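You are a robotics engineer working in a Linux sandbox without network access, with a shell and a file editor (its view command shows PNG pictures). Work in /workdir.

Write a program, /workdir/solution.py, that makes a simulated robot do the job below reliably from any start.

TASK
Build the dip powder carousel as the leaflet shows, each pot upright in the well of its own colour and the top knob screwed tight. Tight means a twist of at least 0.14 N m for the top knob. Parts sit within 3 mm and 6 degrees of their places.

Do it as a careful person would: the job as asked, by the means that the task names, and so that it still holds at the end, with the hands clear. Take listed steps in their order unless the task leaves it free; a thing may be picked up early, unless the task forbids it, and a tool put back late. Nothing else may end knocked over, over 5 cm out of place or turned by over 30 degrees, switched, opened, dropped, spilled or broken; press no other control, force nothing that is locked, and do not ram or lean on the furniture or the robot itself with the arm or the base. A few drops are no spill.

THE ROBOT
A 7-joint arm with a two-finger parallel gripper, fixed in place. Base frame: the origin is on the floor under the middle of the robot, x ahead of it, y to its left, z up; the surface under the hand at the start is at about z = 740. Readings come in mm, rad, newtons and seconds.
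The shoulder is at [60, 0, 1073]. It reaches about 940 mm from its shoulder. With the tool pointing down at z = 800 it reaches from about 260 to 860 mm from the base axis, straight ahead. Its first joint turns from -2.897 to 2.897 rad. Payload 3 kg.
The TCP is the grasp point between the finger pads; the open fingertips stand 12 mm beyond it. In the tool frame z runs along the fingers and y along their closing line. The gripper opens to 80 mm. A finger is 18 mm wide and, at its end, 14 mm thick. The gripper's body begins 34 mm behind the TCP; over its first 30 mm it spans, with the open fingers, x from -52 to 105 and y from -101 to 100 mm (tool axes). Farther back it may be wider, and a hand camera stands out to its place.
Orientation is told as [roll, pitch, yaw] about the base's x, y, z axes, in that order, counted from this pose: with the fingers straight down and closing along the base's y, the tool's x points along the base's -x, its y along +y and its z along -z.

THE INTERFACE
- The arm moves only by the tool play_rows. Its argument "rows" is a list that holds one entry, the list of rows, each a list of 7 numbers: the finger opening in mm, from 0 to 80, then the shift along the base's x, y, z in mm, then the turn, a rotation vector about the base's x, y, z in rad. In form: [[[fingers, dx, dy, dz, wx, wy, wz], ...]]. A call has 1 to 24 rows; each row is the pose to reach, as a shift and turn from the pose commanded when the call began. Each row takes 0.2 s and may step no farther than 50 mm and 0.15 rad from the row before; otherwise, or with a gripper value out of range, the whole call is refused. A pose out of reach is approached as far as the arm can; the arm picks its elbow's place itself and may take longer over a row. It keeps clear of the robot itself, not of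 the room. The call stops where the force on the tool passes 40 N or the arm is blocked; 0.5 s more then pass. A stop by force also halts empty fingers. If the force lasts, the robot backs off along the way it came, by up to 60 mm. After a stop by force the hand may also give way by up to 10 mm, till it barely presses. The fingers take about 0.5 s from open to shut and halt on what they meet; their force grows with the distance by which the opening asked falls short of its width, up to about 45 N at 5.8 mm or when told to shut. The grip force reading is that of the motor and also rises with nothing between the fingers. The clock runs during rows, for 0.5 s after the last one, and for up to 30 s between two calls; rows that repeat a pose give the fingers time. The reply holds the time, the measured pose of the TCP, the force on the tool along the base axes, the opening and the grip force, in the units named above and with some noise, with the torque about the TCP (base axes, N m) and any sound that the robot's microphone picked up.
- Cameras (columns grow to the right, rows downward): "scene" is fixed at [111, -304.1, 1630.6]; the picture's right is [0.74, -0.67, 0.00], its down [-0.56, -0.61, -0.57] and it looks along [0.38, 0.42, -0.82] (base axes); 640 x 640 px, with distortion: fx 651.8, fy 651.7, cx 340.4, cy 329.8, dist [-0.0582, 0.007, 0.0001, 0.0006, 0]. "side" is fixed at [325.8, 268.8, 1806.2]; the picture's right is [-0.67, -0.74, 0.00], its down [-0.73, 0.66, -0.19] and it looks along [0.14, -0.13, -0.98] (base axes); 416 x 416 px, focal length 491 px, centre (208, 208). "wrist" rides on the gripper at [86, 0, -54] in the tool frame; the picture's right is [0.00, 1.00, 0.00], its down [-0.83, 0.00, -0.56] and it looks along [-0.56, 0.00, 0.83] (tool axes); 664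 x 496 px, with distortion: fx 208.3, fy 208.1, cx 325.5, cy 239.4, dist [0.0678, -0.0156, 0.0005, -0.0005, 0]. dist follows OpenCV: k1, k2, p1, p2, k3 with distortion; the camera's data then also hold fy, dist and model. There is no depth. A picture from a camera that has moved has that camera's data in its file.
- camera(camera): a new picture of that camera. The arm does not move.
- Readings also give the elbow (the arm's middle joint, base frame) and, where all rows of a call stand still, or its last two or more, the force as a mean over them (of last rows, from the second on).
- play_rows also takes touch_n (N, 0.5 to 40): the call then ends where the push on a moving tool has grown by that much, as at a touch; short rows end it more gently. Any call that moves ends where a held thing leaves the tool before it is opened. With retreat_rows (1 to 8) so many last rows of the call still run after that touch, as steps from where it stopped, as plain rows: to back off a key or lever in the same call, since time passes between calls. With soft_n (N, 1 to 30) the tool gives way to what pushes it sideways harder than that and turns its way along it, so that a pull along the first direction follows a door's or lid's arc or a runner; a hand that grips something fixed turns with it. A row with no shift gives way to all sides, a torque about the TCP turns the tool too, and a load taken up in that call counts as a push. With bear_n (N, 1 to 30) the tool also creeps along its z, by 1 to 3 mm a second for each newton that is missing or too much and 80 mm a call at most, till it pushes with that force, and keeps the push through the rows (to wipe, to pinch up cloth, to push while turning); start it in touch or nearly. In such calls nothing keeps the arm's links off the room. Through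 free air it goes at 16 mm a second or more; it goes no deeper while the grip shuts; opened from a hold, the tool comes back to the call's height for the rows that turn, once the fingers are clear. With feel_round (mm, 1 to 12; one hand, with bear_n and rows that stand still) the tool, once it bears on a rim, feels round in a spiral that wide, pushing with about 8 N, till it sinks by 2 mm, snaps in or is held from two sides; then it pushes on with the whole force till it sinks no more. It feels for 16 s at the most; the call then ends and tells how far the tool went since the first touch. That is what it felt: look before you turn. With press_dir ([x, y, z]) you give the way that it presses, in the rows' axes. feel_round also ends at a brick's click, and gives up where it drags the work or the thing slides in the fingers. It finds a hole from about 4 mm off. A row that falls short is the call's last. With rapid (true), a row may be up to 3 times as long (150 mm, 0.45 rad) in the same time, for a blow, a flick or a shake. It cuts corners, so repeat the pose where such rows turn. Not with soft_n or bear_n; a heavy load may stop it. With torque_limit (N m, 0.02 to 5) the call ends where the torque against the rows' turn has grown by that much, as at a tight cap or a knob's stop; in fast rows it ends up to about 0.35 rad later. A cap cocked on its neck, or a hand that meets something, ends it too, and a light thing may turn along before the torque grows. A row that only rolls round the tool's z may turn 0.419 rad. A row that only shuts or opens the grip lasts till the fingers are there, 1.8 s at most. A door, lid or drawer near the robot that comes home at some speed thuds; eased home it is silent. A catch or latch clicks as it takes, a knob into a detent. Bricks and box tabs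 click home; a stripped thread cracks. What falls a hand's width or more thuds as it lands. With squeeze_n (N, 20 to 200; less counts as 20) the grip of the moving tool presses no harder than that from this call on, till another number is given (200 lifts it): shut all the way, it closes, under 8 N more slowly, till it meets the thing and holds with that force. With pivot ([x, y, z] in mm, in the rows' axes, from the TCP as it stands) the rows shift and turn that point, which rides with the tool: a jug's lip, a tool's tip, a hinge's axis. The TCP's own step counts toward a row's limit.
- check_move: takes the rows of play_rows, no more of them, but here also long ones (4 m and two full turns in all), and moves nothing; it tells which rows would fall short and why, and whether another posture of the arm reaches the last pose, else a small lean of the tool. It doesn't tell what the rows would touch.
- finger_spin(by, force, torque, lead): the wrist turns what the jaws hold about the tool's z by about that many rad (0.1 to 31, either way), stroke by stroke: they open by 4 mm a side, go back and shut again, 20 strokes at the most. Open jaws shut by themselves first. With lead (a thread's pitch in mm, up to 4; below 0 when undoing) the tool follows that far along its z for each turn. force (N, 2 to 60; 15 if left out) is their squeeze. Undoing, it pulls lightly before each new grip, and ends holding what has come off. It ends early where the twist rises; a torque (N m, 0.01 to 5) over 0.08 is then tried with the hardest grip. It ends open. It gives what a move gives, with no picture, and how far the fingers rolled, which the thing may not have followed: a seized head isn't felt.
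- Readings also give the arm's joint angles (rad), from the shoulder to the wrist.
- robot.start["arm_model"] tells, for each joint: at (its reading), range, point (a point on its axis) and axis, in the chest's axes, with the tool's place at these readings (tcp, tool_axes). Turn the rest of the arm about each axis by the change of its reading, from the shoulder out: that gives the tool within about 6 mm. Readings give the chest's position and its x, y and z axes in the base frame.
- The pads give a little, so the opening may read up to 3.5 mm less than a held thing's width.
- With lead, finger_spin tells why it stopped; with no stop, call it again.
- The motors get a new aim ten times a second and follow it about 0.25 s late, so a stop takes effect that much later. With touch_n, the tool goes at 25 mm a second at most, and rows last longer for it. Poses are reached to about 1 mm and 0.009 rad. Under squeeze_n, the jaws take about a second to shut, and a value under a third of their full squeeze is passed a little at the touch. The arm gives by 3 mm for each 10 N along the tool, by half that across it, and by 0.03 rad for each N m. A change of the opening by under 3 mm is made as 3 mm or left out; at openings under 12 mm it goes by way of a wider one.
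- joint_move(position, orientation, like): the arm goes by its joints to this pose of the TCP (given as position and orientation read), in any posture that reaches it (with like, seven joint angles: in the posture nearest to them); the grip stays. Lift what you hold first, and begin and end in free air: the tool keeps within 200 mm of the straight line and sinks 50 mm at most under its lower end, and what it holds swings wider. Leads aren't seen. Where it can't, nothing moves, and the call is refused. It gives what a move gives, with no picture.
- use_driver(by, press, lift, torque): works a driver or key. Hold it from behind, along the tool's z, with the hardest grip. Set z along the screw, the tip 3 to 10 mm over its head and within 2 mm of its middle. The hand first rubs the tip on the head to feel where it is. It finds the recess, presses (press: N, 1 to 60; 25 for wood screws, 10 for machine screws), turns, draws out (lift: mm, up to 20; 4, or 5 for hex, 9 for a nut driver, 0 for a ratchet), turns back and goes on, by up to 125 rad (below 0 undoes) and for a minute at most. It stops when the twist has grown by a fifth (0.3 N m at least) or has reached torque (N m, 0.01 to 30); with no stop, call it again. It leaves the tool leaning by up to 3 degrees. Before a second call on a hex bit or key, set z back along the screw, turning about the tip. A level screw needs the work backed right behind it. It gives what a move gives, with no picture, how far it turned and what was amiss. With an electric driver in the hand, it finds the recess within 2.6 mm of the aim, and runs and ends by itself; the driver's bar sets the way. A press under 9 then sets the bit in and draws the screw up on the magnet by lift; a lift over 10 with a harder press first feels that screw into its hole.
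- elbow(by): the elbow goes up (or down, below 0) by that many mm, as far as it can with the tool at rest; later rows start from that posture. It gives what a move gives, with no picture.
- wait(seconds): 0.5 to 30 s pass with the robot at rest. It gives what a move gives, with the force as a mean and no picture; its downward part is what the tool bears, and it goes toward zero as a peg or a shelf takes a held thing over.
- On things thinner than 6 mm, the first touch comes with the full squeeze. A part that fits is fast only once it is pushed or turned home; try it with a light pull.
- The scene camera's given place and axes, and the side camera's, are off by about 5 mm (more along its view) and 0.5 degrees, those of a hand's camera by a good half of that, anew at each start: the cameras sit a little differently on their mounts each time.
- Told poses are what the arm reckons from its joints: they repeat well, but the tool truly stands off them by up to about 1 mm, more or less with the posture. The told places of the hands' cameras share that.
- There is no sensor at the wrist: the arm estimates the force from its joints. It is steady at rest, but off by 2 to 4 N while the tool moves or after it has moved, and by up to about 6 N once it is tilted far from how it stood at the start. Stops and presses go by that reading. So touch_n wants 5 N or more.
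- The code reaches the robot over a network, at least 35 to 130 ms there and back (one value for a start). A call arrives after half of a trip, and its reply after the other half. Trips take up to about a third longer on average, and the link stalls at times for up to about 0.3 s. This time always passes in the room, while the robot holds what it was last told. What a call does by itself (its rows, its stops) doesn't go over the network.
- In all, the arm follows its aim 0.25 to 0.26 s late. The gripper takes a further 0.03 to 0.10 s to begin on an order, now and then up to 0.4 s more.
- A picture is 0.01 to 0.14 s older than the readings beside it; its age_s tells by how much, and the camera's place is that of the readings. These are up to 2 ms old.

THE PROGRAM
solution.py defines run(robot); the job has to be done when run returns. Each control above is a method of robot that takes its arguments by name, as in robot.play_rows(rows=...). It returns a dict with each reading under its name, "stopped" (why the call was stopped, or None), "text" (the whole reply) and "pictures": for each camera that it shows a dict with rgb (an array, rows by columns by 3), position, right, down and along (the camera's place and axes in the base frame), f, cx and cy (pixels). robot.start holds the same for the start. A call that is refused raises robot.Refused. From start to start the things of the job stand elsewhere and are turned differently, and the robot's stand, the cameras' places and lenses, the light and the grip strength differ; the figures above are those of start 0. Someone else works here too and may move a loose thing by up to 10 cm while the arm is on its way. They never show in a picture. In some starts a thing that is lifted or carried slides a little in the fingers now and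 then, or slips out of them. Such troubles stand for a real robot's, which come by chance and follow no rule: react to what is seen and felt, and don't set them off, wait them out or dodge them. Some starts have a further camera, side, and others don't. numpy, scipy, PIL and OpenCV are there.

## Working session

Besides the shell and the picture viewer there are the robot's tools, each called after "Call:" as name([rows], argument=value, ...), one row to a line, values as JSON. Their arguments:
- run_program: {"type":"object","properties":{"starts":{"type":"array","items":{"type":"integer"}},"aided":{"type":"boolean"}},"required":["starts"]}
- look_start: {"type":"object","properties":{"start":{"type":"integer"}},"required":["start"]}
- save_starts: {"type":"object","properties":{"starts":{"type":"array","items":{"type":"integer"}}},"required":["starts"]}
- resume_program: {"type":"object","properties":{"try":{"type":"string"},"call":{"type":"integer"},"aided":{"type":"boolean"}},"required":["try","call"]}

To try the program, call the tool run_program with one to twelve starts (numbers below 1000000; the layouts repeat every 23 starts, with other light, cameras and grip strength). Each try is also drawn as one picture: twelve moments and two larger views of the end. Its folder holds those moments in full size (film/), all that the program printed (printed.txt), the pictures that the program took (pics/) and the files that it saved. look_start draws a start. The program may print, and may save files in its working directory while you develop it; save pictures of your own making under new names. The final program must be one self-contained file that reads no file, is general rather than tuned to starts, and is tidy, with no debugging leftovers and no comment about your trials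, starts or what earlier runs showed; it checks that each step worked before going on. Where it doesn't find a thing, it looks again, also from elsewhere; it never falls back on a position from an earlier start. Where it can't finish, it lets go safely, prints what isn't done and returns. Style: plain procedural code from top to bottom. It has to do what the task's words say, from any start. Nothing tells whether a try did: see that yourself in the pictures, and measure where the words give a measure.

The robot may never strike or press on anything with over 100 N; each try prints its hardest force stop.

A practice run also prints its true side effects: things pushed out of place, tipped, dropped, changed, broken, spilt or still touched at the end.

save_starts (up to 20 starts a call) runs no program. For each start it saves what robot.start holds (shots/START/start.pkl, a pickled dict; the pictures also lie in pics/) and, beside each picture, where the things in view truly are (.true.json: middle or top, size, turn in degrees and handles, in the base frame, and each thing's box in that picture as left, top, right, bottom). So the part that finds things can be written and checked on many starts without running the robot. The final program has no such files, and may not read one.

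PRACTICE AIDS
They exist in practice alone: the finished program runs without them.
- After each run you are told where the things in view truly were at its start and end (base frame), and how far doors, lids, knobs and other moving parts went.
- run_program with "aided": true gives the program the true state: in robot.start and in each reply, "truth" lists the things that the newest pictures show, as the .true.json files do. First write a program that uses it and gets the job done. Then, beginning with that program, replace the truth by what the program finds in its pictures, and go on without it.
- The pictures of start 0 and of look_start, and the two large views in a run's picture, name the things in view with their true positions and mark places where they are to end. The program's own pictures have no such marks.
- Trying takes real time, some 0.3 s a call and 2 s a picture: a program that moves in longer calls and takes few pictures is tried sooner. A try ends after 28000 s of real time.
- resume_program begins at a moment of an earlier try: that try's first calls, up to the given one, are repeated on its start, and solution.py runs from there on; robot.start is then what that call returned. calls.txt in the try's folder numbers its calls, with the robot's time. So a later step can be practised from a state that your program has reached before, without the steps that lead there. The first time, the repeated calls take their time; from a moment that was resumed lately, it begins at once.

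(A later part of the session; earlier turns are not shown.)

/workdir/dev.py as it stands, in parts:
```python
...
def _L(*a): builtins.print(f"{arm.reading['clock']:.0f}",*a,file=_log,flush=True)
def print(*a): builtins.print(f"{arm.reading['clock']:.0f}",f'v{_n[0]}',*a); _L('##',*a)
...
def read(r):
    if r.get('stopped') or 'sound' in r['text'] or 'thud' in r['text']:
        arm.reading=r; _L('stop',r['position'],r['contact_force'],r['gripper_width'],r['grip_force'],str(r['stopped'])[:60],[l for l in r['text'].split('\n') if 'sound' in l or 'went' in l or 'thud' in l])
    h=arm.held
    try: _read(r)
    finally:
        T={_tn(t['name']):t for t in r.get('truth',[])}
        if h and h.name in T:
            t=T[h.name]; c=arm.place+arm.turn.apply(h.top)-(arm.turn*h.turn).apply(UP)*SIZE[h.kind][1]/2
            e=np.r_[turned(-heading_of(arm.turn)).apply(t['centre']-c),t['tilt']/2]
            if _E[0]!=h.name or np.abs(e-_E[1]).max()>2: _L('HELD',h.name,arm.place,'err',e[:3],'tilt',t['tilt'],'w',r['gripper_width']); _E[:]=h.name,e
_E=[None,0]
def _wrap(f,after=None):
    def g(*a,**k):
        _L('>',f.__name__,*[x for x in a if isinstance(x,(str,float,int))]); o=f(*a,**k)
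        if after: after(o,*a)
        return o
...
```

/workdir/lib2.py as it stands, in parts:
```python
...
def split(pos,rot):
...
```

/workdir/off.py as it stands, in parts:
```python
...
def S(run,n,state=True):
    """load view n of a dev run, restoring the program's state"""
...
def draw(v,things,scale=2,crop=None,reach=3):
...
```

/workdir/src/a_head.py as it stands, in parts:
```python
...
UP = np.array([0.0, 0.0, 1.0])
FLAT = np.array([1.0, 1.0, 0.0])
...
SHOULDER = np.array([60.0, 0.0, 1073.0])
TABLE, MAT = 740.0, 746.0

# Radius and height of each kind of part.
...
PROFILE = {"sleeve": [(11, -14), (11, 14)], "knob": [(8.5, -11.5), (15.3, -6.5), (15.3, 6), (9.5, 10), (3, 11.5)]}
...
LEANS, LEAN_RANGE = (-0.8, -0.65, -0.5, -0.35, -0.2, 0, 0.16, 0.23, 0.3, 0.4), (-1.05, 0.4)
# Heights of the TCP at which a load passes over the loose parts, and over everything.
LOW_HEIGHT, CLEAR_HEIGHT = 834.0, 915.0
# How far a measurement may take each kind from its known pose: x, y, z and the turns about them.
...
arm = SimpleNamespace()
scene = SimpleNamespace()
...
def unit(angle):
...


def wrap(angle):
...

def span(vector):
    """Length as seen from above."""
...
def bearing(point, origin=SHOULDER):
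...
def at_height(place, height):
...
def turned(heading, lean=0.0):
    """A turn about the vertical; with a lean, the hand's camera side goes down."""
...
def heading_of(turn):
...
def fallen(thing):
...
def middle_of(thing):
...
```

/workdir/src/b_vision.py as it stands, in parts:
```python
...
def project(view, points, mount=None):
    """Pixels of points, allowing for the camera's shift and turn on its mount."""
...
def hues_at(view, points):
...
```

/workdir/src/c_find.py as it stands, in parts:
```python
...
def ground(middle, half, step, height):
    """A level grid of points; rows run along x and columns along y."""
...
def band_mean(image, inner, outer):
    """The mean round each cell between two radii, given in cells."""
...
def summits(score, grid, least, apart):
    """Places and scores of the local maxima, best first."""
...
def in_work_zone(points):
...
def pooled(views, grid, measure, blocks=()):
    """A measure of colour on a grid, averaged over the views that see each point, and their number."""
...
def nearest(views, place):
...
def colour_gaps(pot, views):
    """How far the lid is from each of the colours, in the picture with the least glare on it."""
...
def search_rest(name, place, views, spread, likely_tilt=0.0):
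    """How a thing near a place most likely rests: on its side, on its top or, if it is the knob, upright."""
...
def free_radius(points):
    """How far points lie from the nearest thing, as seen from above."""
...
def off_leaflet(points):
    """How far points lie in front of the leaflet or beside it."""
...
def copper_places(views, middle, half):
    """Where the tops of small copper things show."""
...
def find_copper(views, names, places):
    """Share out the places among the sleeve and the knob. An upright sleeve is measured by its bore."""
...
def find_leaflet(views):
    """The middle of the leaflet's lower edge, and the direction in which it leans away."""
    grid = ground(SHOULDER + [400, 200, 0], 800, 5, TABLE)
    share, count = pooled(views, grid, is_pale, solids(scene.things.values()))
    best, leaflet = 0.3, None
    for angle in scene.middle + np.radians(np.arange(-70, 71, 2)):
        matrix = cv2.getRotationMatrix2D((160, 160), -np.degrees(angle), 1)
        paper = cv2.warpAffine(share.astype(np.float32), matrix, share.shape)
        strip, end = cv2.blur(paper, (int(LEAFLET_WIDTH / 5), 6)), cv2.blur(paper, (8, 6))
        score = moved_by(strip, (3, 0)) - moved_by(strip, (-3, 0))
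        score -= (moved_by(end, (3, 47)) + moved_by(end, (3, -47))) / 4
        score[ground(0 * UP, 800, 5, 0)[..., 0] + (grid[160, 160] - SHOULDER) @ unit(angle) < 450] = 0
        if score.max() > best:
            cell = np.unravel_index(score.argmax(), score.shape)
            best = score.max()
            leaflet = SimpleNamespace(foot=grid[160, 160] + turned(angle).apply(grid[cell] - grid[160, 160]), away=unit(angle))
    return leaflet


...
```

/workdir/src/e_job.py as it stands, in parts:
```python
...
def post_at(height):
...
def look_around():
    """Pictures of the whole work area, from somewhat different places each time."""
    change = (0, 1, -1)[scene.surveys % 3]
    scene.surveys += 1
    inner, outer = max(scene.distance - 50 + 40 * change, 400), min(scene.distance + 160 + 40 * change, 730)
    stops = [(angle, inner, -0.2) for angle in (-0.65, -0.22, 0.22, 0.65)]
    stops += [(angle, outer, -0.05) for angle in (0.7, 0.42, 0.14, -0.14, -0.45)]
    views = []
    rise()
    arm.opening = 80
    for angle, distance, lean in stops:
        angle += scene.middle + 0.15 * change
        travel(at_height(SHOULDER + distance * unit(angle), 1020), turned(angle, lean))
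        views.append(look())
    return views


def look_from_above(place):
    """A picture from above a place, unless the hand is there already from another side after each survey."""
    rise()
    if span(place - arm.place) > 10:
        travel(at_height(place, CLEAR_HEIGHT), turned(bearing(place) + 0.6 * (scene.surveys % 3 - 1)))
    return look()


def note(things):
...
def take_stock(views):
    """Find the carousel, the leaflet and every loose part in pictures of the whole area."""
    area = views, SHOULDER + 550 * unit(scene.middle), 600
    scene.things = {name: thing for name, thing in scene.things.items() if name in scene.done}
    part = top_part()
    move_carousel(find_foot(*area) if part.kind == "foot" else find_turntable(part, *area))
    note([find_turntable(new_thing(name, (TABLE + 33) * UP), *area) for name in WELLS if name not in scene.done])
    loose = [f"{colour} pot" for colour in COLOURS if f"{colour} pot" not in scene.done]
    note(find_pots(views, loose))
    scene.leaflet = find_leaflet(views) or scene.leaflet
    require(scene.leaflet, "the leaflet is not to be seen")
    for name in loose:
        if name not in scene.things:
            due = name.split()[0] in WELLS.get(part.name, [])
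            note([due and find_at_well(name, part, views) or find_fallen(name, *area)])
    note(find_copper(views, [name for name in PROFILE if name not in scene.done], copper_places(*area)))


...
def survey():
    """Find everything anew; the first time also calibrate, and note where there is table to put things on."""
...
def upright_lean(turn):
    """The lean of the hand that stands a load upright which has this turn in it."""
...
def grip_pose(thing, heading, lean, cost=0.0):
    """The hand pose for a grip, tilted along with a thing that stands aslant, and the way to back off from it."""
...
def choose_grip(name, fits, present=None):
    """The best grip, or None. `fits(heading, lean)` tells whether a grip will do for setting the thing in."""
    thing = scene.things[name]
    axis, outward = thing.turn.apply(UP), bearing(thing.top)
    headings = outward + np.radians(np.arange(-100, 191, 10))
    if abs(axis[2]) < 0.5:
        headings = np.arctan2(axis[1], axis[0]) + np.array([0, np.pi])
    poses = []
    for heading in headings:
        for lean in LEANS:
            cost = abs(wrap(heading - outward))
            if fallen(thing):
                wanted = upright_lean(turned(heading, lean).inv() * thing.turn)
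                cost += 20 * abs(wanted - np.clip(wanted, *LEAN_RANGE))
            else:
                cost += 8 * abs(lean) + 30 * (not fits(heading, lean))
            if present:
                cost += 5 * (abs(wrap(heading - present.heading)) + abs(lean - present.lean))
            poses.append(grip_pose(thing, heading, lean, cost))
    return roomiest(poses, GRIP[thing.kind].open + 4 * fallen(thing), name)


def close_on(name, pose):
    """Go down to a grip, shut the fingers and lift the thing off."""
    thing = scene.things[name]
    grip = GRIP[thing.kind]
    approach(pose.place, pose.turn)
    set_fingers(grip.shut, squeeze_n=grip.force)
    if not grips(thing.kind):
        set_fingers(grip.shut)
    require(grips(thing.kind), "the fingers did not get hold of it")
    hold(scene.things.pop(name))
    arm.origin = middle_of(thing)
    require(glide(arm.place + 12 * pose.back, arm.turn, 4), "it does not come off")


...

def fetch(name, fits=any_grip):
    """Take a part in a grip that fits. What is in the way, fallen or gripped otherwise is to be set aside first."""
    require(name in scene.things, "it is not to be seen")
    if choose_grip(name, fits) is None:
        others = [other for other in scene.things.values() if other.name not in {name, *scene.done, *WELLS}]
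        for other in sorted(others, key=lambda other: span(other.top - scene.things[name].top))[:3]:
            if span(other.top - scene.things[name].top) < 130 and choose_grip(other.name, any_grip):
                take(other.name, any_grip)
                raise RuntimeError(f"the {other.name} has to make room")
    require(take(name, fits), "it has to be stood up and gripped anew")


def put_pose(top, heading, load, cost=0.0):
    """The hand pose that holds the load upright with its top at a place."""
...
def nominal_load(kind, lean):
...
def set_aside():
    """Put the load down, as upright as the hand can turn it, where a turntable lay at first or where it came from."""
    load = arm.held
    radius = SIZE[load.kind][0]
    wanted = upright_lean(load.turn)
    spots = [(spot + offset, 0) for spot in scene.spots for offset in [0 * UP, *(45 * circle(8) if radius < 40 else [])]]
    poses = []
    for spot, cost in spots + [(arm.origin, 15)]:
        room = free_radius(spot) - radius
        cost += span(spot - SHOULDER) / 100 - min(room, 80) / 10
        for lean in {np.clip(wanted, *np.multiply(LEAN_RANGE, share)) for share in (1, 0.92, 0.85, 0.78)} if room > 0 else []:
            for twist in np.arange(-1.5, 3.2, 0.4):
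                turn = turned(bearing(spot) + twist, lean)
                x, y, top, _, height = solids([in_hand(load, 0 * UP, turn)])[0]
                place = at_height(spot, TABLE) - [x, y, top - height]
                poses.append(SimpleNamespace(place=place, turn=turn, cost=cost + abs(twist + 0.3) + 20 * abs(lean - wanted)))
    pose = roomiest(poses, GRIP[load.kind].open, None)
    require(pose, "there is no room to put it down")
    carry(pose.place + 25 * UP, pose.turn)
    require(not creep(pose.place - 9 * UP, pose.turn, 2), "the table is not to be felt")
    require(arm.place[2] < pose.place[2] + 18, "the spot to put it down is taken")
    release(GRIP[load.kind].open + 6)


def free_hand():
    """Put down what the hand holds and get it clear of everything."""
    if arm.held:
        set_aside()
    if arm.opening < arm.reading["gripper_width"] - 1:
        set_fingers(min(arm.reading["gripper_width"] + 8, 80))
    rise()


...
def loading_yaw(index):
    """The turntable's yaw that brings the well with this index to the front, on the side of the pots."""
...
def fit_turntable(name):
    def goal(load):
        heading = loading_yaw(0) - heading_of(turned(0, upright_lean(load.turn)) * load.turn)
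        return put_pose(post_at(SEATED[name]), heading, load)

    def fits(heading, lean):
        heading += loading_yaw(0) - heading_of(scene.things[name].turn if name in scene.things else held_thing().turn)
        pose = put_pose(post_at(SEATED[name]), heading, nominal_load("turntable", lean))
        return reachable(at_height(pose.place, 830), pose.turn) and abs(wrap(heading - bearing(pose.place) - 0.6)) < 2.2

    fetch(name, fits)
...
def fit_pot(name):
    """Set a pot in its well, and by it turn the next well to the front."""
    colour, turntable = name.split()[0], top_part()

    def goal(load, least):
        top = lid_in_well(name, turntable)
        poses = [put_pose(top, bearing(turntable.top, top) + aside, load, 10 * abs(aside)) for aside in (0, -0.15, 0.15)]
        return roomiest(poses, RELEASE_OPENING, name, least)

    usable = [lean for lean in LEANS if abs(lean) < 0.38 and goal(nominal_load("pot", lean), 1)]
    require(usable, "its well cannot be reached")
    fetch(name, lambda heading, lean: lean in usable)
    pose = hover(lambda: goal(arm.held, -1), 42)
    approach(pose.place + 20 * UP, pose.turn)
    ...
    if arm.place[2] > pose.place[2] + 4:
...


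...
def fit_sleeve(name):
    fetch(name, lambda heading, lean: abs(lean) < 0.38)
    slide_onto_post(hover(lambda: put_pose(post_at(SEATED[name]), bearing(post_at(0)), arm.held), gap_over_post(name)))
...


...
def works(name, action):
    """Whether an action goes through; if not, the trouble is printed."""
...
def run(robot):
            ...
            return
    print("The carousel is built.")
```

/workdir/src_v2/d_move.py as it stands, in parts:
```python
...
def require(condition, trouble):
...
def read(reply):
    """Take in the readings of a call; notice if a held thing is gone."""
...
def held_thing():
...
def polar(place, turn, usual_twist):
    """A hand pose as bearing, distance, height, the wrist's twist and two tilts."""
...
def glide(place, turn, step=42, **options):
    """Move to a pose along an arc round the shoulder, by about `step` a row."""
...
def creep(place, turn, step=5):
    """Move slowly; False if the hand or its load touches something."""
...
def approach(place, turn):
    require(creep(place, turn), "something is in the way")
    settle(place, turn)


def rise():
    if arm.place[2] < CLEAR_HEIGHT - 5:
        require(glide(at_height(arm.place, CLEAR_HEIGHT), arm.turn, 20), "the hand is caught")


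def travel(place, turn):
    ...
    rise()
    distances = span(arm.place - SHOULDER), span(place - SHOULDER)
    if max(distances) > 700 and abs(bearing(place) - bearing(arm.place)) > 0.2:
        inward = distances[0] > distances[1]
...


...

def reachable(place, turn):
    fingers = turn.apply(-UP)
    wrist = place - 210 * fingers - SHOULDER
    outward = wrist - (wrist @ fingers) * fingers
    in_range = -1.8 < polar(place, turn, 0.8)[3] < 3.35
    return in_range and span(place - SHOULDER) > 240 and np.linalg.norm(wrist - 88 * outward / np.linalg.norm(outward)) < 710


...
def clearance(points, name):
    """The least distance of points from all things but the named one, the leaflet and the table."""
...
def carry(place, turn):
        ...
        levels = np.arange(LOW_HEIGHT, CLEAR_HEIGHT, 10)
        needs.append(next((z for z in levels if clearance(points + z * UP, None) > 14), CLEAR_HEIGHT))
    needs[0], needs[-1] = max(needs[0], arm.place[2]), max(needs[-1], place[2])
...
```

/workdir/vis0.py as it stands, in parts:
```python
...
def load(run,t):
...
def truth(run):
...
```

View /workdir/tmp/a.png

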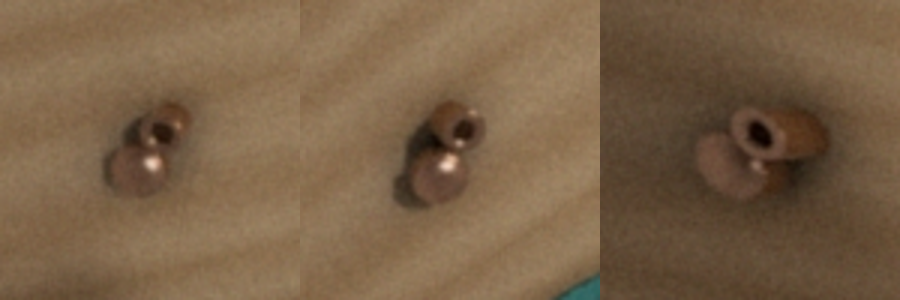

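```bash
cd /workdir && cp -r src src_v3 && python3 - <<'EOF'
import re
def sub(f,a,b):
    s=open(f).read(); assert s.count(a)==1,(f,a,s.count(a)); open(f,'w').write(s.replace(a,b))
D='src/d_move.py'; E='src/e_job.py'; A='src/a_head.py'
sub(D,'''    require(creep(place, turn), "something is in the way")''','''    require(creep(place, turn) or creep(place, turn), "something is in the way")''')
sub(D,'''def rise():
    if arm.place[2] < CLEAR_HEIGHT - 5:
        require(glide(at_height(arm.place, CLEAR_HEIGHT), arm.turn, 20), "the hand is caught")
''','''def rise(height=CLEAR_HEIGHT):
    if arm.place[2] < height - 5:
        require(glide(at_height(arm.place, height), arm.turn, 20), "the hand is caught")


def straighten():
    """Undo the roll that the upper arm gathers as the arm picks its own postures, before a joint gets to its end."""
    if abs(arm.reading["joint angles"][2]) > 1.1:
        rise(HIGH_HEIGHT)
        angle, _, _, twist, *_ = polar(arm.place, arm.turn, 0.8)
        pose = {key: arm.reading[key] for key in ("position", "orientation")}
        read(arm.robot.joint_move(**pose, like=[angle, 0, 0, 2.3, 0, 1, -twist]))
''')
sub(D,'''    rise()
    distances =''','''    rise()
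    straighten()
    distances =''')
sub(D,'''def reachable(place, turn):
    fingers = turn.apply(-UP)
    wrist = place - 210 * fingers - SHOULDER
    outward = wrist - (wrist @ fingers) * fingers
    in_range = -1.8 < polar(place, turn, 0.8)[3] < 3.35
    return in_range and span(place - SHOULDER) > 240 and np.linalg.norm(wrist - 88 * outward / np.linalg.norm(outward)) < 710
''','''def wrist_of(place, turn):
    """Where the forearm ends, from the shoulder."""
    fingers = turn.apply(-UP)
    flange = place - 210 * fingers - SHOULDER
    outward = flange - (flange @ fingers) * fingers
    return flange - 88 * outward / np.linalg.norm(outward)


def wrist_bend(place, turn):
    """The angle from the forearm to the fingers. If it falls below zero, the wrist may roll over and get stuck."""
    wrist, fingers = wrist_of(place, turn), turn.apply(-UP)
    length = np.linalg.norm(wrist)
    corner = np.arccos(min((length ** 2 + FOREARM ** 2 - UPPER_ARM ** 2) / (2 * length * FOREARM), 1))
    forearm_dip = np.arctan2(-wrist[2], span(wrist)) + corner + FOREARM_CRANK
    return np.arctan2(-fingers[2], fingers @ (wrist * FLAT) / span(wrist)) - forearm_dip


def reachable(place, turn):
    in_range = -1.8 < polar(place, turn, 0.8)[3] < 3.35 and wrist_bend(place, turn) > -0.15
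    return in_range and span(place - SHOULDER) > 240 and np.linalg.norm(wrist_of(place, turn)) < 710


def strain(place, turn):
    """A cost for poses in which the wrist is nearly straight."""
    return 40 * max(SAFE_BEND - wrist_bend(place, turn), 0)
''')
sub(D,'''        needs.append(next((z for z in levels if clearance(points + z * UP, None) > 14), CLEAR_HEIGHT))''',
'''        levels = [z for z in levels if not strain(point + z * UP, poses[-1][1])]
        needs.append(next((z for z in levels if clearance(points + z * UP, None) > 14), CLEAR_HEIGHT))''')
sub(A,'''TABLE, MAT = 740.0, 746.0
''','''UPPER_ARM, FOREARM, FOREARM_CRANK, SAFE_BEND = 326.6, 392.8, 0.212, 0.12
TABLE, MAT = 740.0, 746.0
''')
sub(A,'''# Heights of the TCP at which a load passes over the loose parts, and over everything.
LOW_HEIGHT, CLEAR_HEIGHT = 834.0, 915.0''','''# Heights of the TCP at which a load passes over the loose parts, over everything, and well clear of everything.
LOW_HEIGHT, CLEAR_HEIGHT, HIGH_HEIGHT = 834.0, 915.0, 1020.0''')
sub(E,"unit(angle), 1020), turned","unit(angle), HIGH_HEIGHT), turned")
sub(E,'''    note(find_copper(views, [name for name in PROFILE if name not in scene.done], copper_places(*area)))
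''','''    for _ in PROFILE:
        missing = [name for name in PROFILE if name not in scene.things]
        note(find_copper(views, missing, copper_places(*area)) if missing else [])
''')
sub(E,'''            poses.append(grip_pose(thing, heading, lean, cost))
''','''            poses.append(grip_pose(thing, heading, lean, cost))
            poses[-1].cost += strain(poses[-1].place, poses[-1].turn)
''')
sub(E,'''                poses.append(SimpleNamespace(place=place, turn=turn, cost=cost + abs(twist + 0.3) + 20 * abs(lean - wanted)))
''','''                effort = abs(twist + 0.3) + strain(place, turn) + 20 * abs(lean - wanted)
                poses.append(SimpleNamespace(place=place, turn=turn, cost=cost + effort))
''')
sub(E,'''    if arm.held:
        set_aside()
    if arm.opening''','''    if arm.held:
        straighten()
        set_aside()
    if arm.opening''')
sub(E,'''    print("The carousel is built.")''','''    works("hand", partial(rise, HIGH_HEIGHT))
    print("The carousel is built.")''')
EOF
cat > t26.py <<'EOF'
exec(open('off.py').read())
for d in (300,350,400,450,500,600):
    print(d,[[round(wrist_bend(at_height(SHOULDER+d*unit(0.),z),turned(tw,l)),2) for l,tw in ((0,0),(.16,0),(.16,.7),(.16,1.57),(.16,3.14),(.3,0))] for z in (767,792,834)])
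EOF
python3 t26.py | sed 's/np.float64//g;s/[()]//g'
```

```text
300 [[-0.05, -0.34, -0.26, -0.03, 0.22, -0.63], [0.05, -0.23, -0.16, 0.07, 0.31, -0.52], [0.24, -0.02, 0.05, 0.25, 0.47, -0.29]]
350 [[0.05, -0.23, -0.16, 0.06, 0.3, -0.49], [0.13, -0.14, -0.07, 0.14, 0.37, -0.4], [0.28, 0.02, 0.09, 0.29, 0.51, -0.23]]
400 [[0.13, -0.13, -0.06, 0.15, 0.38, -0.38], [0.2, -0.06, 0.01, 0.21, 0.45, -0.3], [0.33, 0.08, 0.14, 0.34, 0.56, -0.16]]
450 [[0.22, -0.04, 0.03, 0.23, 0.47, -0.27], [0.28, 0.03, 0.09, 0.29, 0.52, -0.21], [0.39, 0.14, 0.2, 0.4, 0.62, -0.09]]
500 [[0.31, 0.06, 0.12, 0.32, 0.55, -0.17], [0.36, 0.11, 0.17, 0.37, 0.6, -0.12], [0.46, 0.21, 0.27, 0.46, 0.69, -0.02]]
600 [[0.5, 0.25, 0.31, 0.5, 0.74, 0.02], [0.54, 0.29, 0.35, 0.54, 0.78, 0.07], [0.61, 0.36, 0.43, 0.62, 0.85, 0.14]]
```

```bash
cd /workdir && python3 - <<'EOF'
def sub(f,a,b):
    s=open(f).read(); assert s.count(a)==1,(f,a,s.count(a)); open(f,'w').write(s.replace(a,b))
E='src/e_job.py'
sub(E,'''    def goal(load):
        heading = loading_yaw(0) - heading_of(turned(0, upright_lean(load.turn)) * load.turn)
        return put_pose(post_at(SEATED[name]), heading, load)

    def fits(heading, lean):
        heading += loading_yaw(0) - heading_of(scene.things[name].turn if name in scene.things else held_thing().turn)
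        pose = put_pose(post_at(SEATED[name]), heading, nominal_load("turntable", lean))
        return reachable(at_height(pose.place, 830), pose.turn) and abs(wrap(heading - bearing(pose.place) - 0.6)) < 2.2
''','''    """Set a turntable on the post with its first well to the front."""
    def goal(load):
        heading = loading_yaw(0) - heading_of(turned(0, upright_lean(load.turn)) * load.turn)
        return put_pose(post_at(SEATED[name]), heading, load)

    def fits(heading, lean):
        heading += loading_yaw(0) - heading_of(scene.things[name].turn)
        return is_slight(heading, lean) and abs(wrap(heading - bearing(post_at(0)) - 0.6)) < 2.2
''')
sub(E,'''    close_on(name, pose)
    return not fallen(thing) and fits(pose.heading, pose.lean)
''','''    fitting = not fallen(thing) and fits(pose.heading, pose.lean)
    close_on(name, pose)
    return fitting
''')
sub(E,'''def fetch(name,''','''def is_slight(heading, lean):
    """Whether a grip leans little enough for work on the carousel."""
    return abs(lean) < 0.38


def fetch(name,''')
sub(E,"if abs(lean) < 0.38 and goal(","if is_slight(0, lean) and goal(")
sub(E,"fetch(name, lambda heading, lean: abs(lean) < 0.38)","fetch(name, is_slight)")
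sub(E,'''    """A picture from above a place, unless the hand is there already from another side after each survey."""''','''    """A picture from above a place; if the hand has to go there, it looks from another side after each survey."""''')
sub('src/c_find.py',"share, count = pooled(views, grid, is_pale, solids","share, _ = pooled(views, grid, is_pale, solids")
sub('dev.py',"    h=arm.held\n    try:","""    q=np.array(r['joint angles'])
    if abs(q[0])>2.6 or abs(q[4])>1.2 or q[5]<-0.1 or q[6]>1.95 or q[6]<-3.5: _L('JOINTS',r['position'],q.round(2).tolist())
    h=arm.held
    try:""")
sub('dev.py',"_E=[None,0]","""_E=[None,0]
_st=straighten
def straighten():
    q=arm.reading['joint angles']; _st()
    if abs(q[2])>1.1: _L('STRAIGHT',q,arm.reading['joint angles'],arm.place)""")
EOF
sh mk.sh; python3 -c "import solution"; rm -f log.txt
```

```text
(no output)
```

Call:
run_program(starts=[23,27,33,9], aided=true)

```text
start 23: the program ran to its end; ended at 1269 s after 636 calls; force stops 0; side effects: none; picture: runs/027_start23/film.png
truly, at the start (base frame, mm): carousel foot middle [535.0, 54.0, 802.0], turned -79.0 degrees; red powder pot middle [464.0, 275.0, 763.0], turned -90.0 degrees; orange powder pot middle [340.0, 211.0, 763.0], turned -90.0 degrees; yellow powder pot middle [526.0, 339.0, 763.0], turned -90.0 degrees; green powder pot middle [326.0, 430.0, 757.0], turned -1.0 degrees; blue powder pot middle [532.0, 171.0, 762.0], turned -1.0 degrees; purple powder pot middle [402.0, 275.0, 763.0], turned -90.0 degrees; white turntable middle [398.0, -166.0, 756.0], turned -85.0 degrees; white powder pot middle [402.0, 211.0, 763.0], turned -90.0 degrees; pink powder pot middle [526.0, 275.0, 763.0], turned -90.0 degrees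; beige powder pot middle [340.0, 275.0, 763.0], turned -90.0 degrees; brown powder pot middle [464.0, 211.0, 763.0], turned -90.0 degrees; grey powder pot middle [518.0, 408.0, 757.0], turned -92.0 degrees; black powder pot middle [426.0, 387.0, 760.0], turned 148.0 degrees; teal turntable middle [585.0, -155.0, 756.0], turned -90.0 degrees; spacer sleeve middle [648.0, 229.0, 754.0], turned 51.0 degrees
truly, at the end (base frame, mm): carousel foot middle [535.0, 54.0, 802.0], turned -79.0 degrees; red powder pot middle [484.0, 77.0, 782.0], turned -68.0 degrees; orange powder pot middle [490.0, 21.0, 782.0], turned 161.0 degrees; yellow powder pot middle [542.0, -2.0, 782.0], turned -49.0 degrees; green powder pot middle [588.0, 32.0, 782.0], turned 123.0 degrees; blue powder pot middle [582.0, 89.0, 782.0], turned -88.0 degrees; purple powder pot middle [529.0, 111.0, 782.0], turned -135.0 degrees; white turntable middle [536.0, 54.0, 776.0], turned -83.0 degrees; white powder pot middle [484.0, 78.0, 842.0], turned -142.0 degrees; pink powder pot middle [490.0, 22.0, 842.0], turned -91.0 degrees; beige powder pot middle [542.0, -2.0, 842.0], turned -49.0 degrees; brown powder pot middle [588.0, 32.0, 842.0], turned 81.0 degrees; grey powder pot middle [582.0, 88.0, 842.0], turned 70.0 degrees; black powder pot middle [530.0, 112.0, 842.0], turned 17.0 degrees; teal turntable middle [536.0, 54.0, 836.0], turned -84.0 degrees; spacer sleeve middle [536.0, 54.0, 806.0], turned 63.0 degrees
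120 v16 white turntable: it slipped out of the fingers
124 v17 white turntable: it is not on its seat
926 v86 white pot: it slipped out of the fingers
929 v87 white pot: it does not sit in its well
1268 v105 The carousel is built.

start 27: the program ran to its end; ended at 1127 s after 568 calls; force stops 0; side effects: none; picture: runs/027_start27/film.png
truly, at the start (base frame, mm): carousel foot middle [516.0, -9.0, 802.0], turned -173.0 degrees; red powder pot middle [464.0, 225.0, 763.0], turned -90.0 degrees; orange powder pot middle [344.0, 128.0, 763.0], turned 94.0 degrees; yellow powder pot middle [586.0, 394.0, 757.0], turned 74.0 degrees; green powder pot middle [402.0, 296.0, 763.0], turned -58.0 degrees; blue powder pot middle [526.0, 161.0, 763.0], turned -90.0 degrees; purple powder pot middle [402.0, 225.0, 763.0], turned -90.0 degrees; white turntable middle [392.0, -197.0, 756.0], turned -83.0 degrees; white powder pot middle [402.0, 161.0, 763.0], turned -90.0 degrees; pink powder pot middle [526.0, 225.0, 763.0], turned -90.0 degrees; beige powder pot middle [330.0, 187.0, 763.0], turned 176.0 degrees; brown powder pot middle [464.0, 161.0, 763.0], turned -90.0 degrees; grey powder pot middle [349.0, 381.0, 757.0], turned -80.0 degrees; black powder pot middle [464.0, 289.0, 763.0], turned -90.0 degrees; teal turntable middle [585.0, -205.0, 756.0], turned -90.0 degrees; spacer sleeve middle [600.0, 239.0, 760.0], turned 79.0 degrees
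truly, at the end (base frame, mm): carousel foot middle [513.0, -11.0, 802.0], turned -173.0 degrees; red powder pot middle [464.0, 18.0, 782.0], turned 134.0 degrees; orange powder pot middle [462.0, -38.0, 782.0], turned -41.0 degrees; green powder pot middle [561.0, -42.0, 782.0], turned 97.0 degrees; blue powder pot middle [563.0, 15.0, 782.0], turned -30.0 degrees; purple powder pot middle [514.0, 45.0, 782.0], turned -137.0 degrees; white turntable middle [513.0, -11.0, 776.0], turned -92.0 degrees; white powder pot middle [402.0, 161.0, 763.0], turned -90.0 degrees; pink powder pot middle [526.0, 225.0, 763.0], turned -90.0 degrees; beige powder pot middle [330.0, 187.0, 763.0], turned 176.0 degrees; brown powder pot middle [464.0, 161.0, 763.0], turned -90.0 degrees; grey powder pot middle [349.0, 381.0, 757.0], turned -80.0 degrees; black powder pot middle [383.0, 216.0, 766.0], turned -62.0 degrees; teal turntable middle [513.0, -11.0, 836.0], turned -32.0 degrees; spacer sleeve middle [513.0, -11.0, 806.0], turned 21.0 degrees; top knob middle [619.0, 183.0, 754.0], turned 81.0 degrees
469 v41 red pot: it is not where it was
474 v42 red pot: it does not sit in its well
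702 v66 black pot: it slipped out of the fingers
706 v67 black pot: it does not sit in its well
726 v76 black pot: it is not to be seen
749 v77 black pot: it does not sit in its well
769 v86 black pot: it is not to be seen
792 v87 black pot: it does not sit in its well
817 v96 black pot: it is not to be seen
846 v97 black pot: it does not sit in its well
866 v106 black pot: it is not to be seen
890 v107 black pot: it does not sit in its well
910 v116 black pot: it is not to be seen
934 v117 black pot: it does not sit in its well
958 v126 black pot: it is not to be seen
990 v127 black pot: it does not sit in its well
1011 v136 black pot: it is not to be seen
1031 v137 black pot: it does not sit in its well
1051 v146 black pot: it is not to be seen
1073 v147 black pot: it does not sit in its well
1098 v156 black pot: it is not to be seen
1127 v157 black pot: it does not sit in its well
1127 v157 Not done: black pot, grey pot, brown pot, beige pot, pink pot, white pot, knob

start 33: the program ran to its end; ended at 1374 s after 701 calls; force stops 0; side effects: none; picture: runs/027_start33/film.png
truly, at the start (base frame, mm): carousel foot middle [555.0, 59.0, 802.0], turned -117.0 degrees; red powder pot middle [514.0, 275.0, 763.0], turned -90.0 degrees; orange powder pot middle [390.0, 211.0, 763.0], turned -90.0 degrees; yellow powder pot middle [622.0, 420.0, 757.0], turned -156.0 degrees; green powder pot middle [409.0, 371.0, 763.0], turned 64.0 degrees; blue powder pot middle [576.0, 211.0, 763.0], turned -90.0 degrees; purple powder pot middle [452.0, 275.0, 763.0], turned -90.0 degrees; white turntable middle [440.0, -135.0, 756.0], turned -90.0 degrees; white powder pot middle [452.0, 211.0, 763.0], turned -90.0 degrees; pink powder pot middle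 [576.0, 275.0, 763.0], turned -90.0 degrees; beige powder pot middle [390.0, 275.0, 763.0], turned -90.0 degrees; brown powder pot middle [514.0, 211.0, 763.0], turned -90.0 degrees; grey powder pot middle [404.0, 448.0, 757.0], turned -2.0 degrees; black powder pot middle [514.0, 339.0, 763.0], turned -90.0 degrees; teal turntable middle [635.0, -139.0, 756.0], turned -87.0 degrees; spacer sleeve middle [700.0, 261.0, 754.0], turned 170.0 degrees
truly, at the end (base frame, mm): carousel foot middle [555.0, 59.0, 802.0], turned -117.0 degrees; red powder pot middle [503.0, 80.0, 782.0], turned -49.0 degrees; orange powder pot middle [510.0, 24.0, 782.0], turned -15.0 degrees; yellow powder pot middle [563.0, 2.0, 782.0], turned -79.0 degrees; green powder pot middle [608.0, 37.0, 782.0], turned -163.0 degrees; blue powder pot middle [601.0, 93.0, 782.0], turned 107.0 degrees; purple powder pot middle [548.0, 115.0, 782.0], turned -128.0 degrees; white turntable middle [555.0, 59.0, 776.0], turned -82.0 degrees; white powder pot middle [503.0, 83.0, 842.0], turned -103.0 degrees; pink powder pot middle [508.0, 26.0, 842.0], turned -89.0 degrees; beige powder pot middle [560.0, 2.0, 842.0], turned -41.0 degrees; brown powder pot middle [607.0, 35.0, 842.0], turned 92.0 degrees; grey powder pot middle [602.0, 91.0, 842.0], turned 153.0 degrees; black powder pot middle [550.0, 115.0, 842.0], turned 146.0 degrees; teal turntable middle [555.0, 59.0, 836.0], turned -84.0 degrees; spacer sleeve middle [555.0, 59.0, 806.0], turned -176.0 degrees
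229 v25 blue pot: it is not where it was
234 v26 blue pot: it does not sit in its well
306 v37 blue pot: it slipped out of the fingers
310 v38 blue pot: it does not sit in its well
601 v65 red pot: it slipped out of the fingers
605 v66 red pot: it does not sit in its well
782 v88 black pot: it is not to be seen
785 v89 black pot: it does not sit in its well
1374 v127 The carousel is built.

start 9: the program ran to its end; ended at 1097 s after 566 calls; force stops 0; side effects: none; picture: runs/027_start9/film.png
truly, at the start (base frame, mm): carousel foot middle [460.0, 517.0, 802.0], turned -142.0 degrees; red powder pot middle [240.0, 629.0, 763.0], turned -45.0 degrees; orange powder pot middle [227.0, 463.0, 761.0], turned 41.0 degrees; yellow powder pot middle [165.0, 641.0, 763.0], turned 137.0 degrees; green powder pot middle [202.0, 838.0, 757.0], turned 79.0 degrees; blue powder pot middle [329.0, 627.0, 763.0], turned -45.0 degrees; purple powder pot middle [196.0, 585.0, 763.0], turned -45.0 degrees; white turntable middle [507.0, 251.0, 756.0], turned -59.0 degrees; white powder pot middle [241.0, 540.0, 763.0], turned -45.0 degrees; pink powder pot middle [284.0, 672.0, 763.0], turned -45.0 degrees; beige powder pot middle [161.0, 536.0, 763.0], turned 153.0 degrees; brown powder pot middle [285.0, 583.0, 763.0], turned -45.0 degrees; grey powder pot middle [64.0, 687.0, 757.0], turned 157.0 degrees; black powder pot middle [131.0, 726.0, 757.0], turned -70.0 degrees; teal turntable middle [629.0, 410.0, 756.0], turned -45.0 degrees; spacer sleeve middle [248.0, 738.0, 760.0], turned 37.0 degrees
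truly, at the end (base frame, mm): carousel foot middle [460.0, 517.0, 802.0], turned -142.0 degrees; red powder pot middle [240.0, 629.0, 763.0], turned -45.0 degrees; orange powder pot middle [227.0, 463.0, 761.0], turned 41.0 degrees; yellow powder pot middle [452.0, 460.0, 782.0], turned 130.0 degrees; green powder pot middle [505.0, 482.0, 782.0], turned 95.0 degrees; blue powder pot middle [513.0, 538.0, 782.0], turned 56.0 degrees; purple powder pot middle [468.0, 573.0, 782.0], turned 127.0 degrees; white turntable middle [460.0, 517.0, 776.0], turned -97.0 degrees; white powder pot middle [241.0, 540.0, 763.0], turned -45.0 degrees; pink powder pot middle [284.0, 672.0, 763.0], turned -45.0 degrees; beige powder pot middle [161.0, 536.0, 763.0], turned 153.0 degrees; brown powder pot middle [285.0, 583.0, 763.0], turned -45.0 degrees; grey powder pot middle [64.0, 687.0, 757.0], turned 157.0 degrees; black powder pot middle [131.0, 726.0, 757.0], turned -70.0 degrees; teal turntable middle [629.0, 410.0, 756.0], turned -45.0 degrees; spacer sleeve middle [248.0, 738.0, 760.0], turned 37.0 degrees
289 v29 green pot: it has to be stood up and gripped anew
324 v30 green pot: it does not sit in its well
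494 v49 orange pot: it is not where it was
505 v50 orange pot: it does not sit in its well
564 v61 orange pot: it is not where it was
572 v62 orange pot: it does not sit in its well
629 v73 orange pot: it is not where it was
637 v74 orange pot: it does not sit in its well
693 v85 orange pot: it is not where it was
701 v86 orange pot: it does not sit in its well
762 v97 orange pot: it is not where it was
770 v98 orange pot: it does not sit in its well
829 v109 orange pot: it is not where it was
837 v110 orange pot: it does not sit in its well
895 v121 orange pot: it is not where it was
900 v122 orange pot: it does not sit in its well
958 v133 orange pot: it is not where it was
966 v134 orange pot: it does not sit in its well
1025 v145 orange pot: it is not where it was
1032 v146 orange pot: it does not sit in its well
1091 v157 orange pot: it is not where it was
1097 v158 orange pot: it does not sit in its well
1097 v158 Not done: orange pot, red pot, sleeve, teal turntable, black pot, grey pot, brown pot, beige pot, pink pot, white pot, knob
```

```bash
cd /workdir && grep -E 'JOINTS|STRAIGHT' runs/027_*/log.txt | cut -c10-170 | head -40; grep -n -B8 -A3 -m1 'orange pot: it is not where' runs/027_start9/log.txt | cut -c1-170;  grep -n -B10 -A3 -m1 'black pot: it slipped' runs/027_start27/log.txt | cut -c1-170
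```

```text
start23/log.txt:215 JOINTS [404.1, 275.2, 800.5] [0.3, 0.31, 0.32, 2.54, -0.76, 0.37, 2.05]
start23/log.txt:220 JOINTS [403.2, 274.9, 802.2] [0.3, 0.3, 0.32, 2.55, -0.77, 0.36, 2.05]
start23/log.txt:221 JOINTS [403.6, 274.7, 801.0] [0.29, 0.3, 0.32, 2.54, -0.76, 0.37, 2.04]
start23/log.txt:222 JOINTS [403.5, 274.6, 801.1] [0.3, 0.3, 0.31, 2.54, -0.77, 0.36, 2.06]
start23/log.txt:223 JOINTS [402.9, 275.5, 802.9] [0.29, 0.3, 0.33, 2.54, -0.75, 0.37, 2.04]
start23/log.txt:225 JOINTS [402.9, 275.5, 802.9] [0.29, 0.3, 0.33, 2.54, -0.75, 0.37, 2.03]
start23/log.txt:226 JOINTS [403.7, 274.9, 773.3] [0.5, 0.38, 0.11, 2.52, -0.78, 0.28, 2.08]
start23/log.txt:228 JOINTS [403.3, 275.6, 773.3] [0.53, 0.38, 0.08, 2.52, -0.74, 0.27, 2.06]
start23/log.txt:229 JOINTS [402.7, 275.3, 772.2] [0.53, 0.38, 0.09, 2.52, -0.74, 0.28, 2.05]
start23/log.txt:230 JOINTS [402.7, 275.3, 772.2] [0.53, 0.38, 0.09, 2.52, -0.74, 0.28, 2.05]
start23/log.txt:268 STRAIGHT [-1.998, 0.255, 1.95, 2.702, -0.333, 0.429, -0.393] [0.014, -0.347, 0.007, 2.621, 0.143, 0.738, -0.712] [ 490.4   19.8 1019.6]
start23/log.txt:324 STRAIGHT [-1.969, 0.271, 1.915, 2.704, -0.424, 0.422, -0.171] [0.049, -0.356, -0.019, 2.63, 0.096, 0.724, -0.525] [ 489.6   20.  1020.5]
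start23/log.txt:389 STRAIGHT [-2.004, 0.248, 1.958, 2.705, -0.382, 0.412, -0.192] [0.049, -0.353, -0.016, 2.628, 0.094, 0.724, -0.518] [ 490.4   21.6 1020.3]
start23/log.txt:507 STRAIGHT [-1.936, 0.298, 1.869, 2.698, -0.476, 0.435, -0.141] [0.049, -0.351, -0.021, 2.627, 0.101, 0.724, -0.532] [ 490.9   20.5 1019.8]
start23/log.txt:510 JOINTS [465.2, 275.4, 801.8] [0.19, 0.4, 0.37, 2.38, -0.73, 0.45, 2.0]
start23/log.txt:516 JOINTS [465.6, 274.9, 801.4] [0.2, 0.4, 0.36, 2.39, -0.74, 0.44, 2.01]
start23/log.txt:516 JOINTS [464.8, 274.4, 801.4] [0.19, 0.4, 0.36, 2.39, -0.73, 0.45, 2.0]
start23/log.txt:517 JOINTS [465.4, 275.7, 801.4] [0.2, 0.4, 0.36, 2.38, -0.73, 0.45, 2.0]
start23/log.txt:519 JOINTS [464.3, 275.4, 803.1] [0.19, 0.39, 0.37, 2.39, -0.72, 0.45, 2.0]
start23/log.txt:520 JOINTS [465.7, 274.7, 803.1] [0.2, 0.39, 0.36, 2.39, -0.74, 0.44, 2.01]
start23/log.txt:521 JOINTS [464.5, 275.8, 803.4] [0.19, 0.39, 0.37, 2.39, -0.72, 0.45, 1.99]
start23/log.txt:522 JOINTS [464.7, 275.5, 773.4] [0.37, 0.46, 0.18, 2.37, -0.71, 0.37, 2.0]
start23/log.txt:525 JOINTS [464.7, 275.4, 773.5] [0.37, 0.46, 0.18, 2.37, -0.71, 0.37, 2.0]
start27/log.txt:152 JOINTS [403.2, 223.7, 802.5] [0.19, 0.25, 0.32, 2.63, -0.79, 0.33, 2.08]
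start27/log.txt:157 JOINTS [402.3, 224.4, 802.3] [0.19, 0.25, 0.32, 2.63, -0.8, 0.33, 2.08]
start27/log.txt:158 JOINTS [402.4, 223.6, 801.7] [0.19, 0.25, 0.32, 2.64, -0.8, 0.32, 2.08]
start27/log.txt:159 JOINTS [402.4, 223.6, 801.8] [0.19, 0.25, 0.32, 2.64, -0.8, 0.32, 2.08]
start27/log.txt:160 JOINTS [402.3, 224.8, 804.6] [0.19, 0.24, 0.32, 2.64, -0.78, 0.34, 2.07]
start27/log.txt:162 JOINTS [402.1, 224.9, 803.7] [0.2, 0.24, 0.31, 2.64, -0.81, 0.33, 2.09]
start27/log.txt:163 JOINTS [402.6, 224.0, 772.9] [0.53, 0.33, -0.02, 2.61, -0.76, 0.22, 2.08]
start27/log.txt:165 JOINTS [401.9, 224.7, 773.9] [0.52, 0.33, -0.01, 2.62, -0.76, 0.21, 2.08]
start27/log.txt:166 JOINTS [401.9, 224.7, 773.9] [0.52, 0.33, -0.01, 2.62, -0.76, 0.21, 2.08]
start27/log.txt:207 STRAIGHT [-2.236, 0.333, 2.018, 2.759, -0.469, 0.456, -0.302] [-0.117, -0.421, 0.003, 2.684, 0.127, 0.757, -0.709] [ 465.8  -37.  1019.2]
start27/log.txt:272 STRAIGHT [-2.307, 0.298, 2.101, 2.772, -0.445, 0.422, -0.161] [-0.091, -0.433, -0.017, 2.695, 0.087, 0.74, -0.522] [ 465.3  -36.4 1020.7]
start27/log.txt:336 STRAIGHT [-2.185, 0.38, 1.948, 2.759, -0.618, 0.464, -0.044] [-0.087, -0.435, -0.023, 2.7, 0.093, 0.731, -0.534] [ 464.7  -36.5 1019.6]
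start27/log.txt:457 STRAIGHT [-2.199, 0.367, 1.967, 2.761, -0.593, 0.457, -0.054] [-0.089, -0.435, -0.021, 2.697, 0.094, 0.74, -0.522] [ 465.2  -36.3 1020.7]
start27/log.txt:564 JOINTS [466.5, 20.2, 791.8] [-0.77, 0.37, 0.64, 2.61, -1.3, 0.28, 1.63]
start27/log.txt:564 JOINTS [466.4, 20.2, 791.9] [-0.77, 0.37, 0.63, 2.61, -1.31, 0.27, 1.65]
start33/log.txt:218 STRAIGHT [-1.112, -0.138, 1.204, 2.63, 0.471, 0.469, -0.962] [0.035, -0.291, 0.002, 2.567, 0.127, 0.733, -0.696] [ 508.6   26.  1020.2]
start33/log.txt:403 STRAIGHT [-1.014, -0.115, 1.103, 2.635, 0.382, 0.447, -0.742] [0.056, -0.286, -0.014, 2.564, 0.091, 0.728, -0.517] [ 510.1   26.6 1019.4]
116-470 stop [407.8, 496.5, 792.2] [0.1, -0.4, 1.3] 38.9 13.9 stopped in row 13: the force on the tool changed by as much  []
117-470 > spin_turntable 1.0475637503235706
118-475 > release 45
119-480 look 47 [452.1 461.8 915.5] 
120-480    white turntable err [-0.1  0.4  0.5] tilt 0 0 yaw -0.5 sup 0.9
121-480 > fit_pot orange pot
122-484 look 48 [228.  462.  914.7] 
123-494 look 49 [231.8 457.5 797.3] 
124:494 ## orange pot: it is not where it was
125-501 STRAIGHT [-0.134, 0.195, 1.271, 2.498, 0.408, 0.513, -1.852] [1.194, -0.147, -0.075, 2.419, 0.515, 0.824, -1.852] [ 231.2  458.1 1019.1]
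126-505 look 50 [407.7 495.2 915.2] 
127-505    white turntable err [-0.2  0.   0.5] tilt 0 0 yaw -0.8 sup 0.96
185-674 > fit_pot black pot
186-677 look 65 [464.  288.7 915. ] 
187-686 look 66 [465.4 289.9 800.7] 
188-690    black pot err [0.6 0.2 0.1] tilt 0 0 yaw  sup 0.85
189-690    grip twist 0 lean 0
190-698 HELD black pot [464.4 289.2 785.5] err [-0.5  0.1 -0.3] tilt 0 w 38.6
191-698    width 38.6 12.4
192-698 > carry
193-702 stop [347.6, 169.6, 834.5] [0.2, 2.2, -1.3] 35.1 0.1 stopped in row 9: the held thing left the tool; the commande []
194-702 HELD black pot [347.6 169.6 834.5] err [ 45.7  36.  -58.3] tilt 90 w 35.1
195:702 ## black pot: it slipped out of the fingers
196-706 look 67 [464.2  17.7 914.6] 
197-706    teal turntable err [-0.  -0.8  0.9] tilt 0 0 yaw 0.3 sup 1.0
198-706 ## black pot: it does not sit in its well
```

```bash
cd /workdir && cat > t27.py <<'EOF'
exec(open('off.py').read())
from PIL import Image
v1=S('027_start9',48); th=scene.things['orange pot']; print('prior',th.top,th.turn.apply(UP),v1.truth['orange pot'])
v2=S('027_start9',49); th=scene.things['orange pot']; print('prior',th.top,th.turn.apply(UP),th.support)
f=fit(th,[v2],PLAY['pot'],(8,5,3,2,1.5)); print(f.top,f.turn.apply(UP),f.support,f.sought,{k:round(g,2) for k,g in colour_gaps(f,[v2]).items()})
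f2=fit(th,[v1,v2],PLAY['pot'],(8,5,3,2,1.5)); print(f2.top,f2.turn.apply(UP),f2.support,f2.sought,{k:round(g,2) for k,g in colour_gaps(f2,[v1,v2]).items()})
a=draw(v2,[f],2,(230,100,430,300))
vs=[S('027_start27',n) for n in range(68,77)]
p=np.array([383,216,766.]); ims=[]
for v in nearest(vs,p)[:2]:
    px=project(v,p[None])[0].astype(int)
    ims.append(np.array(Image.fromarray(v.raw).crop((px[0]-60,px[1]-60,px[0]+60,px[1]+60)).resize((400,400),Image.BICUBIC)))
Image.fromarray(np.hstack([np.array(a)]+ims)).save('tmp/a.png')
EOF
python3 t27.py
```

```text
prior [229.3  461.03 776.61] [ 0.14 -0.15  0.98] {'name': 'orange powder pot', 'centre': [227.0, 463.0, 761.0], 'size': [40.0, 40.0, 34.0], 'yaw': 41.0, 'tilt': 14, 'foot_top_z': [739.0, 783.0]}
prior [227.84 461.31 774.94] [ 0.16 -0.18  0.97] 1.0
[227.91 461.2  777.66] [ 0.18 -0.17  0.97] 0.921875 64 {'purple': np.float64(0.72), 'blue': np.float64(0.87), 'green': np.float64(0.86), 'yellow': np.float64(0.66), 'orange': np.float64(0.37), 'red': np.float64(0.48), 'black': np.float64(0.55), 'grey': np.float64(0.42), 'brown': np.float64(0.37), 'beige': np.float64(0.18), 'pink': np.float64(0.37), 'white': np.float64(0.36)}
[229.48 460.17 778.26] [ 0.16 -0.16  0.97] 0.8818897637795275 127 {'purple': np.float64(1.18), 'blue': np.float64(1.35), 'green': np.float64(1.15), 'yellow': np.float64(0.64), 'orange': np.float64(0.08), 'red': np.float64(0.68), 'black': np.float64(0.89), 'grey': np.float64(0.85), 'brown': np.float64(0.38), 'beige': np.float64(0.46), 'pink': np.float64(0.74), 'white': np.float64(0.83)}
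```

View /workdir/tmp/a.png

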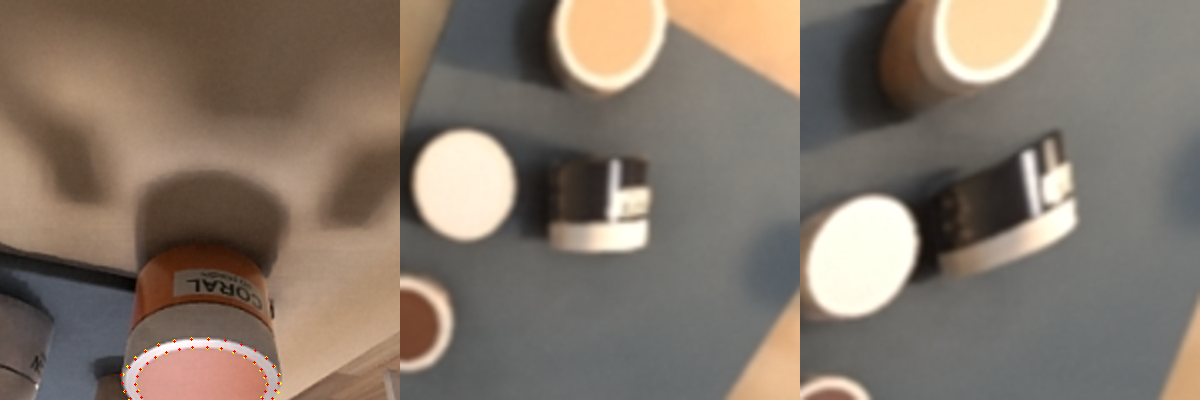

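```bash
cd /workdir && cat > t27.py <<'EOF'
exec(open('off.py').read())
for first in (68,78,88):
    S('027_start27',first+9); vs=[S('027_start27',n,False) for n in range(first,first+9)]
    name='black pot'; views=vs; middle,half=SHOULDER + 550 * unit(scene.middle), 600
    p=np.array([383,216,766.])
    print({n:t.top for n,t in scene.things.items() if span(t.top-p)<70})
    grid = ground(middle, half, 4, TABLE + 38)
    free = in_work_zone(grid) & (off_leaflet(grid) > 15) & (free_radius(grid) > 4)
    for measure_colour, count in ((partial(is_like, name.split()[0]), 4), (is_pale, 6)):
        share = pooled(views, grid, measure_colour)[0] * free
        sm=summits((band_mean(share, 0, 3) - band_mean(share, 7, 10)) * free, grid, 0.02, 9)
        print([(i,int(span(q-p)),round(float(s),2)) for i,(q,s) in enumerate(sm) if i<5 or span(q-p)<35])
    t=search_rest(name,p,nearest(views,p),9); print(middle_of(t),t.turn.apply(UP),t.support,free_radius(middle_of(t)))
    print([np.round(hues_at(v,(p+[0,0,20])[None]),2).ravel() for v in nearest(views,p)], np.round(hue(0.75*np.array(COLOURS['black'])),2))
EOF
python3 t27.py
```

```text
{'white pot': array([402.  , 160.93, 779.79]), 'beige pot': array([329.83, 186.71, 779.5 ])}
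[(0, 492, 0.66), (1, 15, 0.58), (2, 547, 0.44), (3, 137, 0.42), (4, 390, 0.41)]
[(0, 760, 0.92), (1, 766, 0.87), (2, 352, 0.78), (3, 535, 0.78), (4, 583, 0.77), (24, 23, 0.43)]
[388.55 200.   760.03] [ 0.  0. -1.] 0.21733781432482485 21.271330315291525
[array([-0.03, -0.03, -0.51], dtype=float32), array([-0.01, -0.03, -0.38], dtype=float32), array([-0.09, -0.09, -0.83], dtype=float32)] [ 0.  0. -2.]
{'white pot': array([402.15, 161.12, 779.9 ]), 'beige pot': array([329.88, 186.75, 779.73])}
[(0, 470, 0.8), (1, 15, 0.53), (2, 117, 0.43), (3, 65, 0.36), (4, 94, 0.32)]
[(0, 753, 0.8), (1, 851, 0.78), (2, 55, 0.74), (3, 685, 0.68), (4, 342, 0.67)]
[384.11 215.02 761.28] [0.9  0.45 0.  ] 0.1970914671573376 36.78642528471215
[array([ 0.  , -0.01, -0.64], dtype=float32), array([-0.04, -0.03, -0.26], dtype=float32), array([-0.08, -0.08, -0.77], dtype=float32)] [ 0.  0. -2.]
{'white pot': array([401.92, 161.12, 779.31]), 'beige pot': array([325.4 , 182.14, 745.59])}
[(0, 131, 0.46), (1, 15, 0.42), (2, 65, 0.35), (3, 156, 0.29), (4, 96, 0.29)]
[(0, 766, 0.88), (1, 50, 0.68), (2, 807, 0.68), (3, 323, 0.65), (4, 747, 0.63)]
[387.17 205.07 758.06] [-0. -0. -1.] 0.16518684580356888 25.80525979290867
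[array([ 0.01,  0.04, -0.74], dtype=float32), array([-0.03, -0.  , -0.51], dtype=float32), array([-0.08, -0.07, -0.8 ], dtype=float32)] [ 0.  0. -2.]
```

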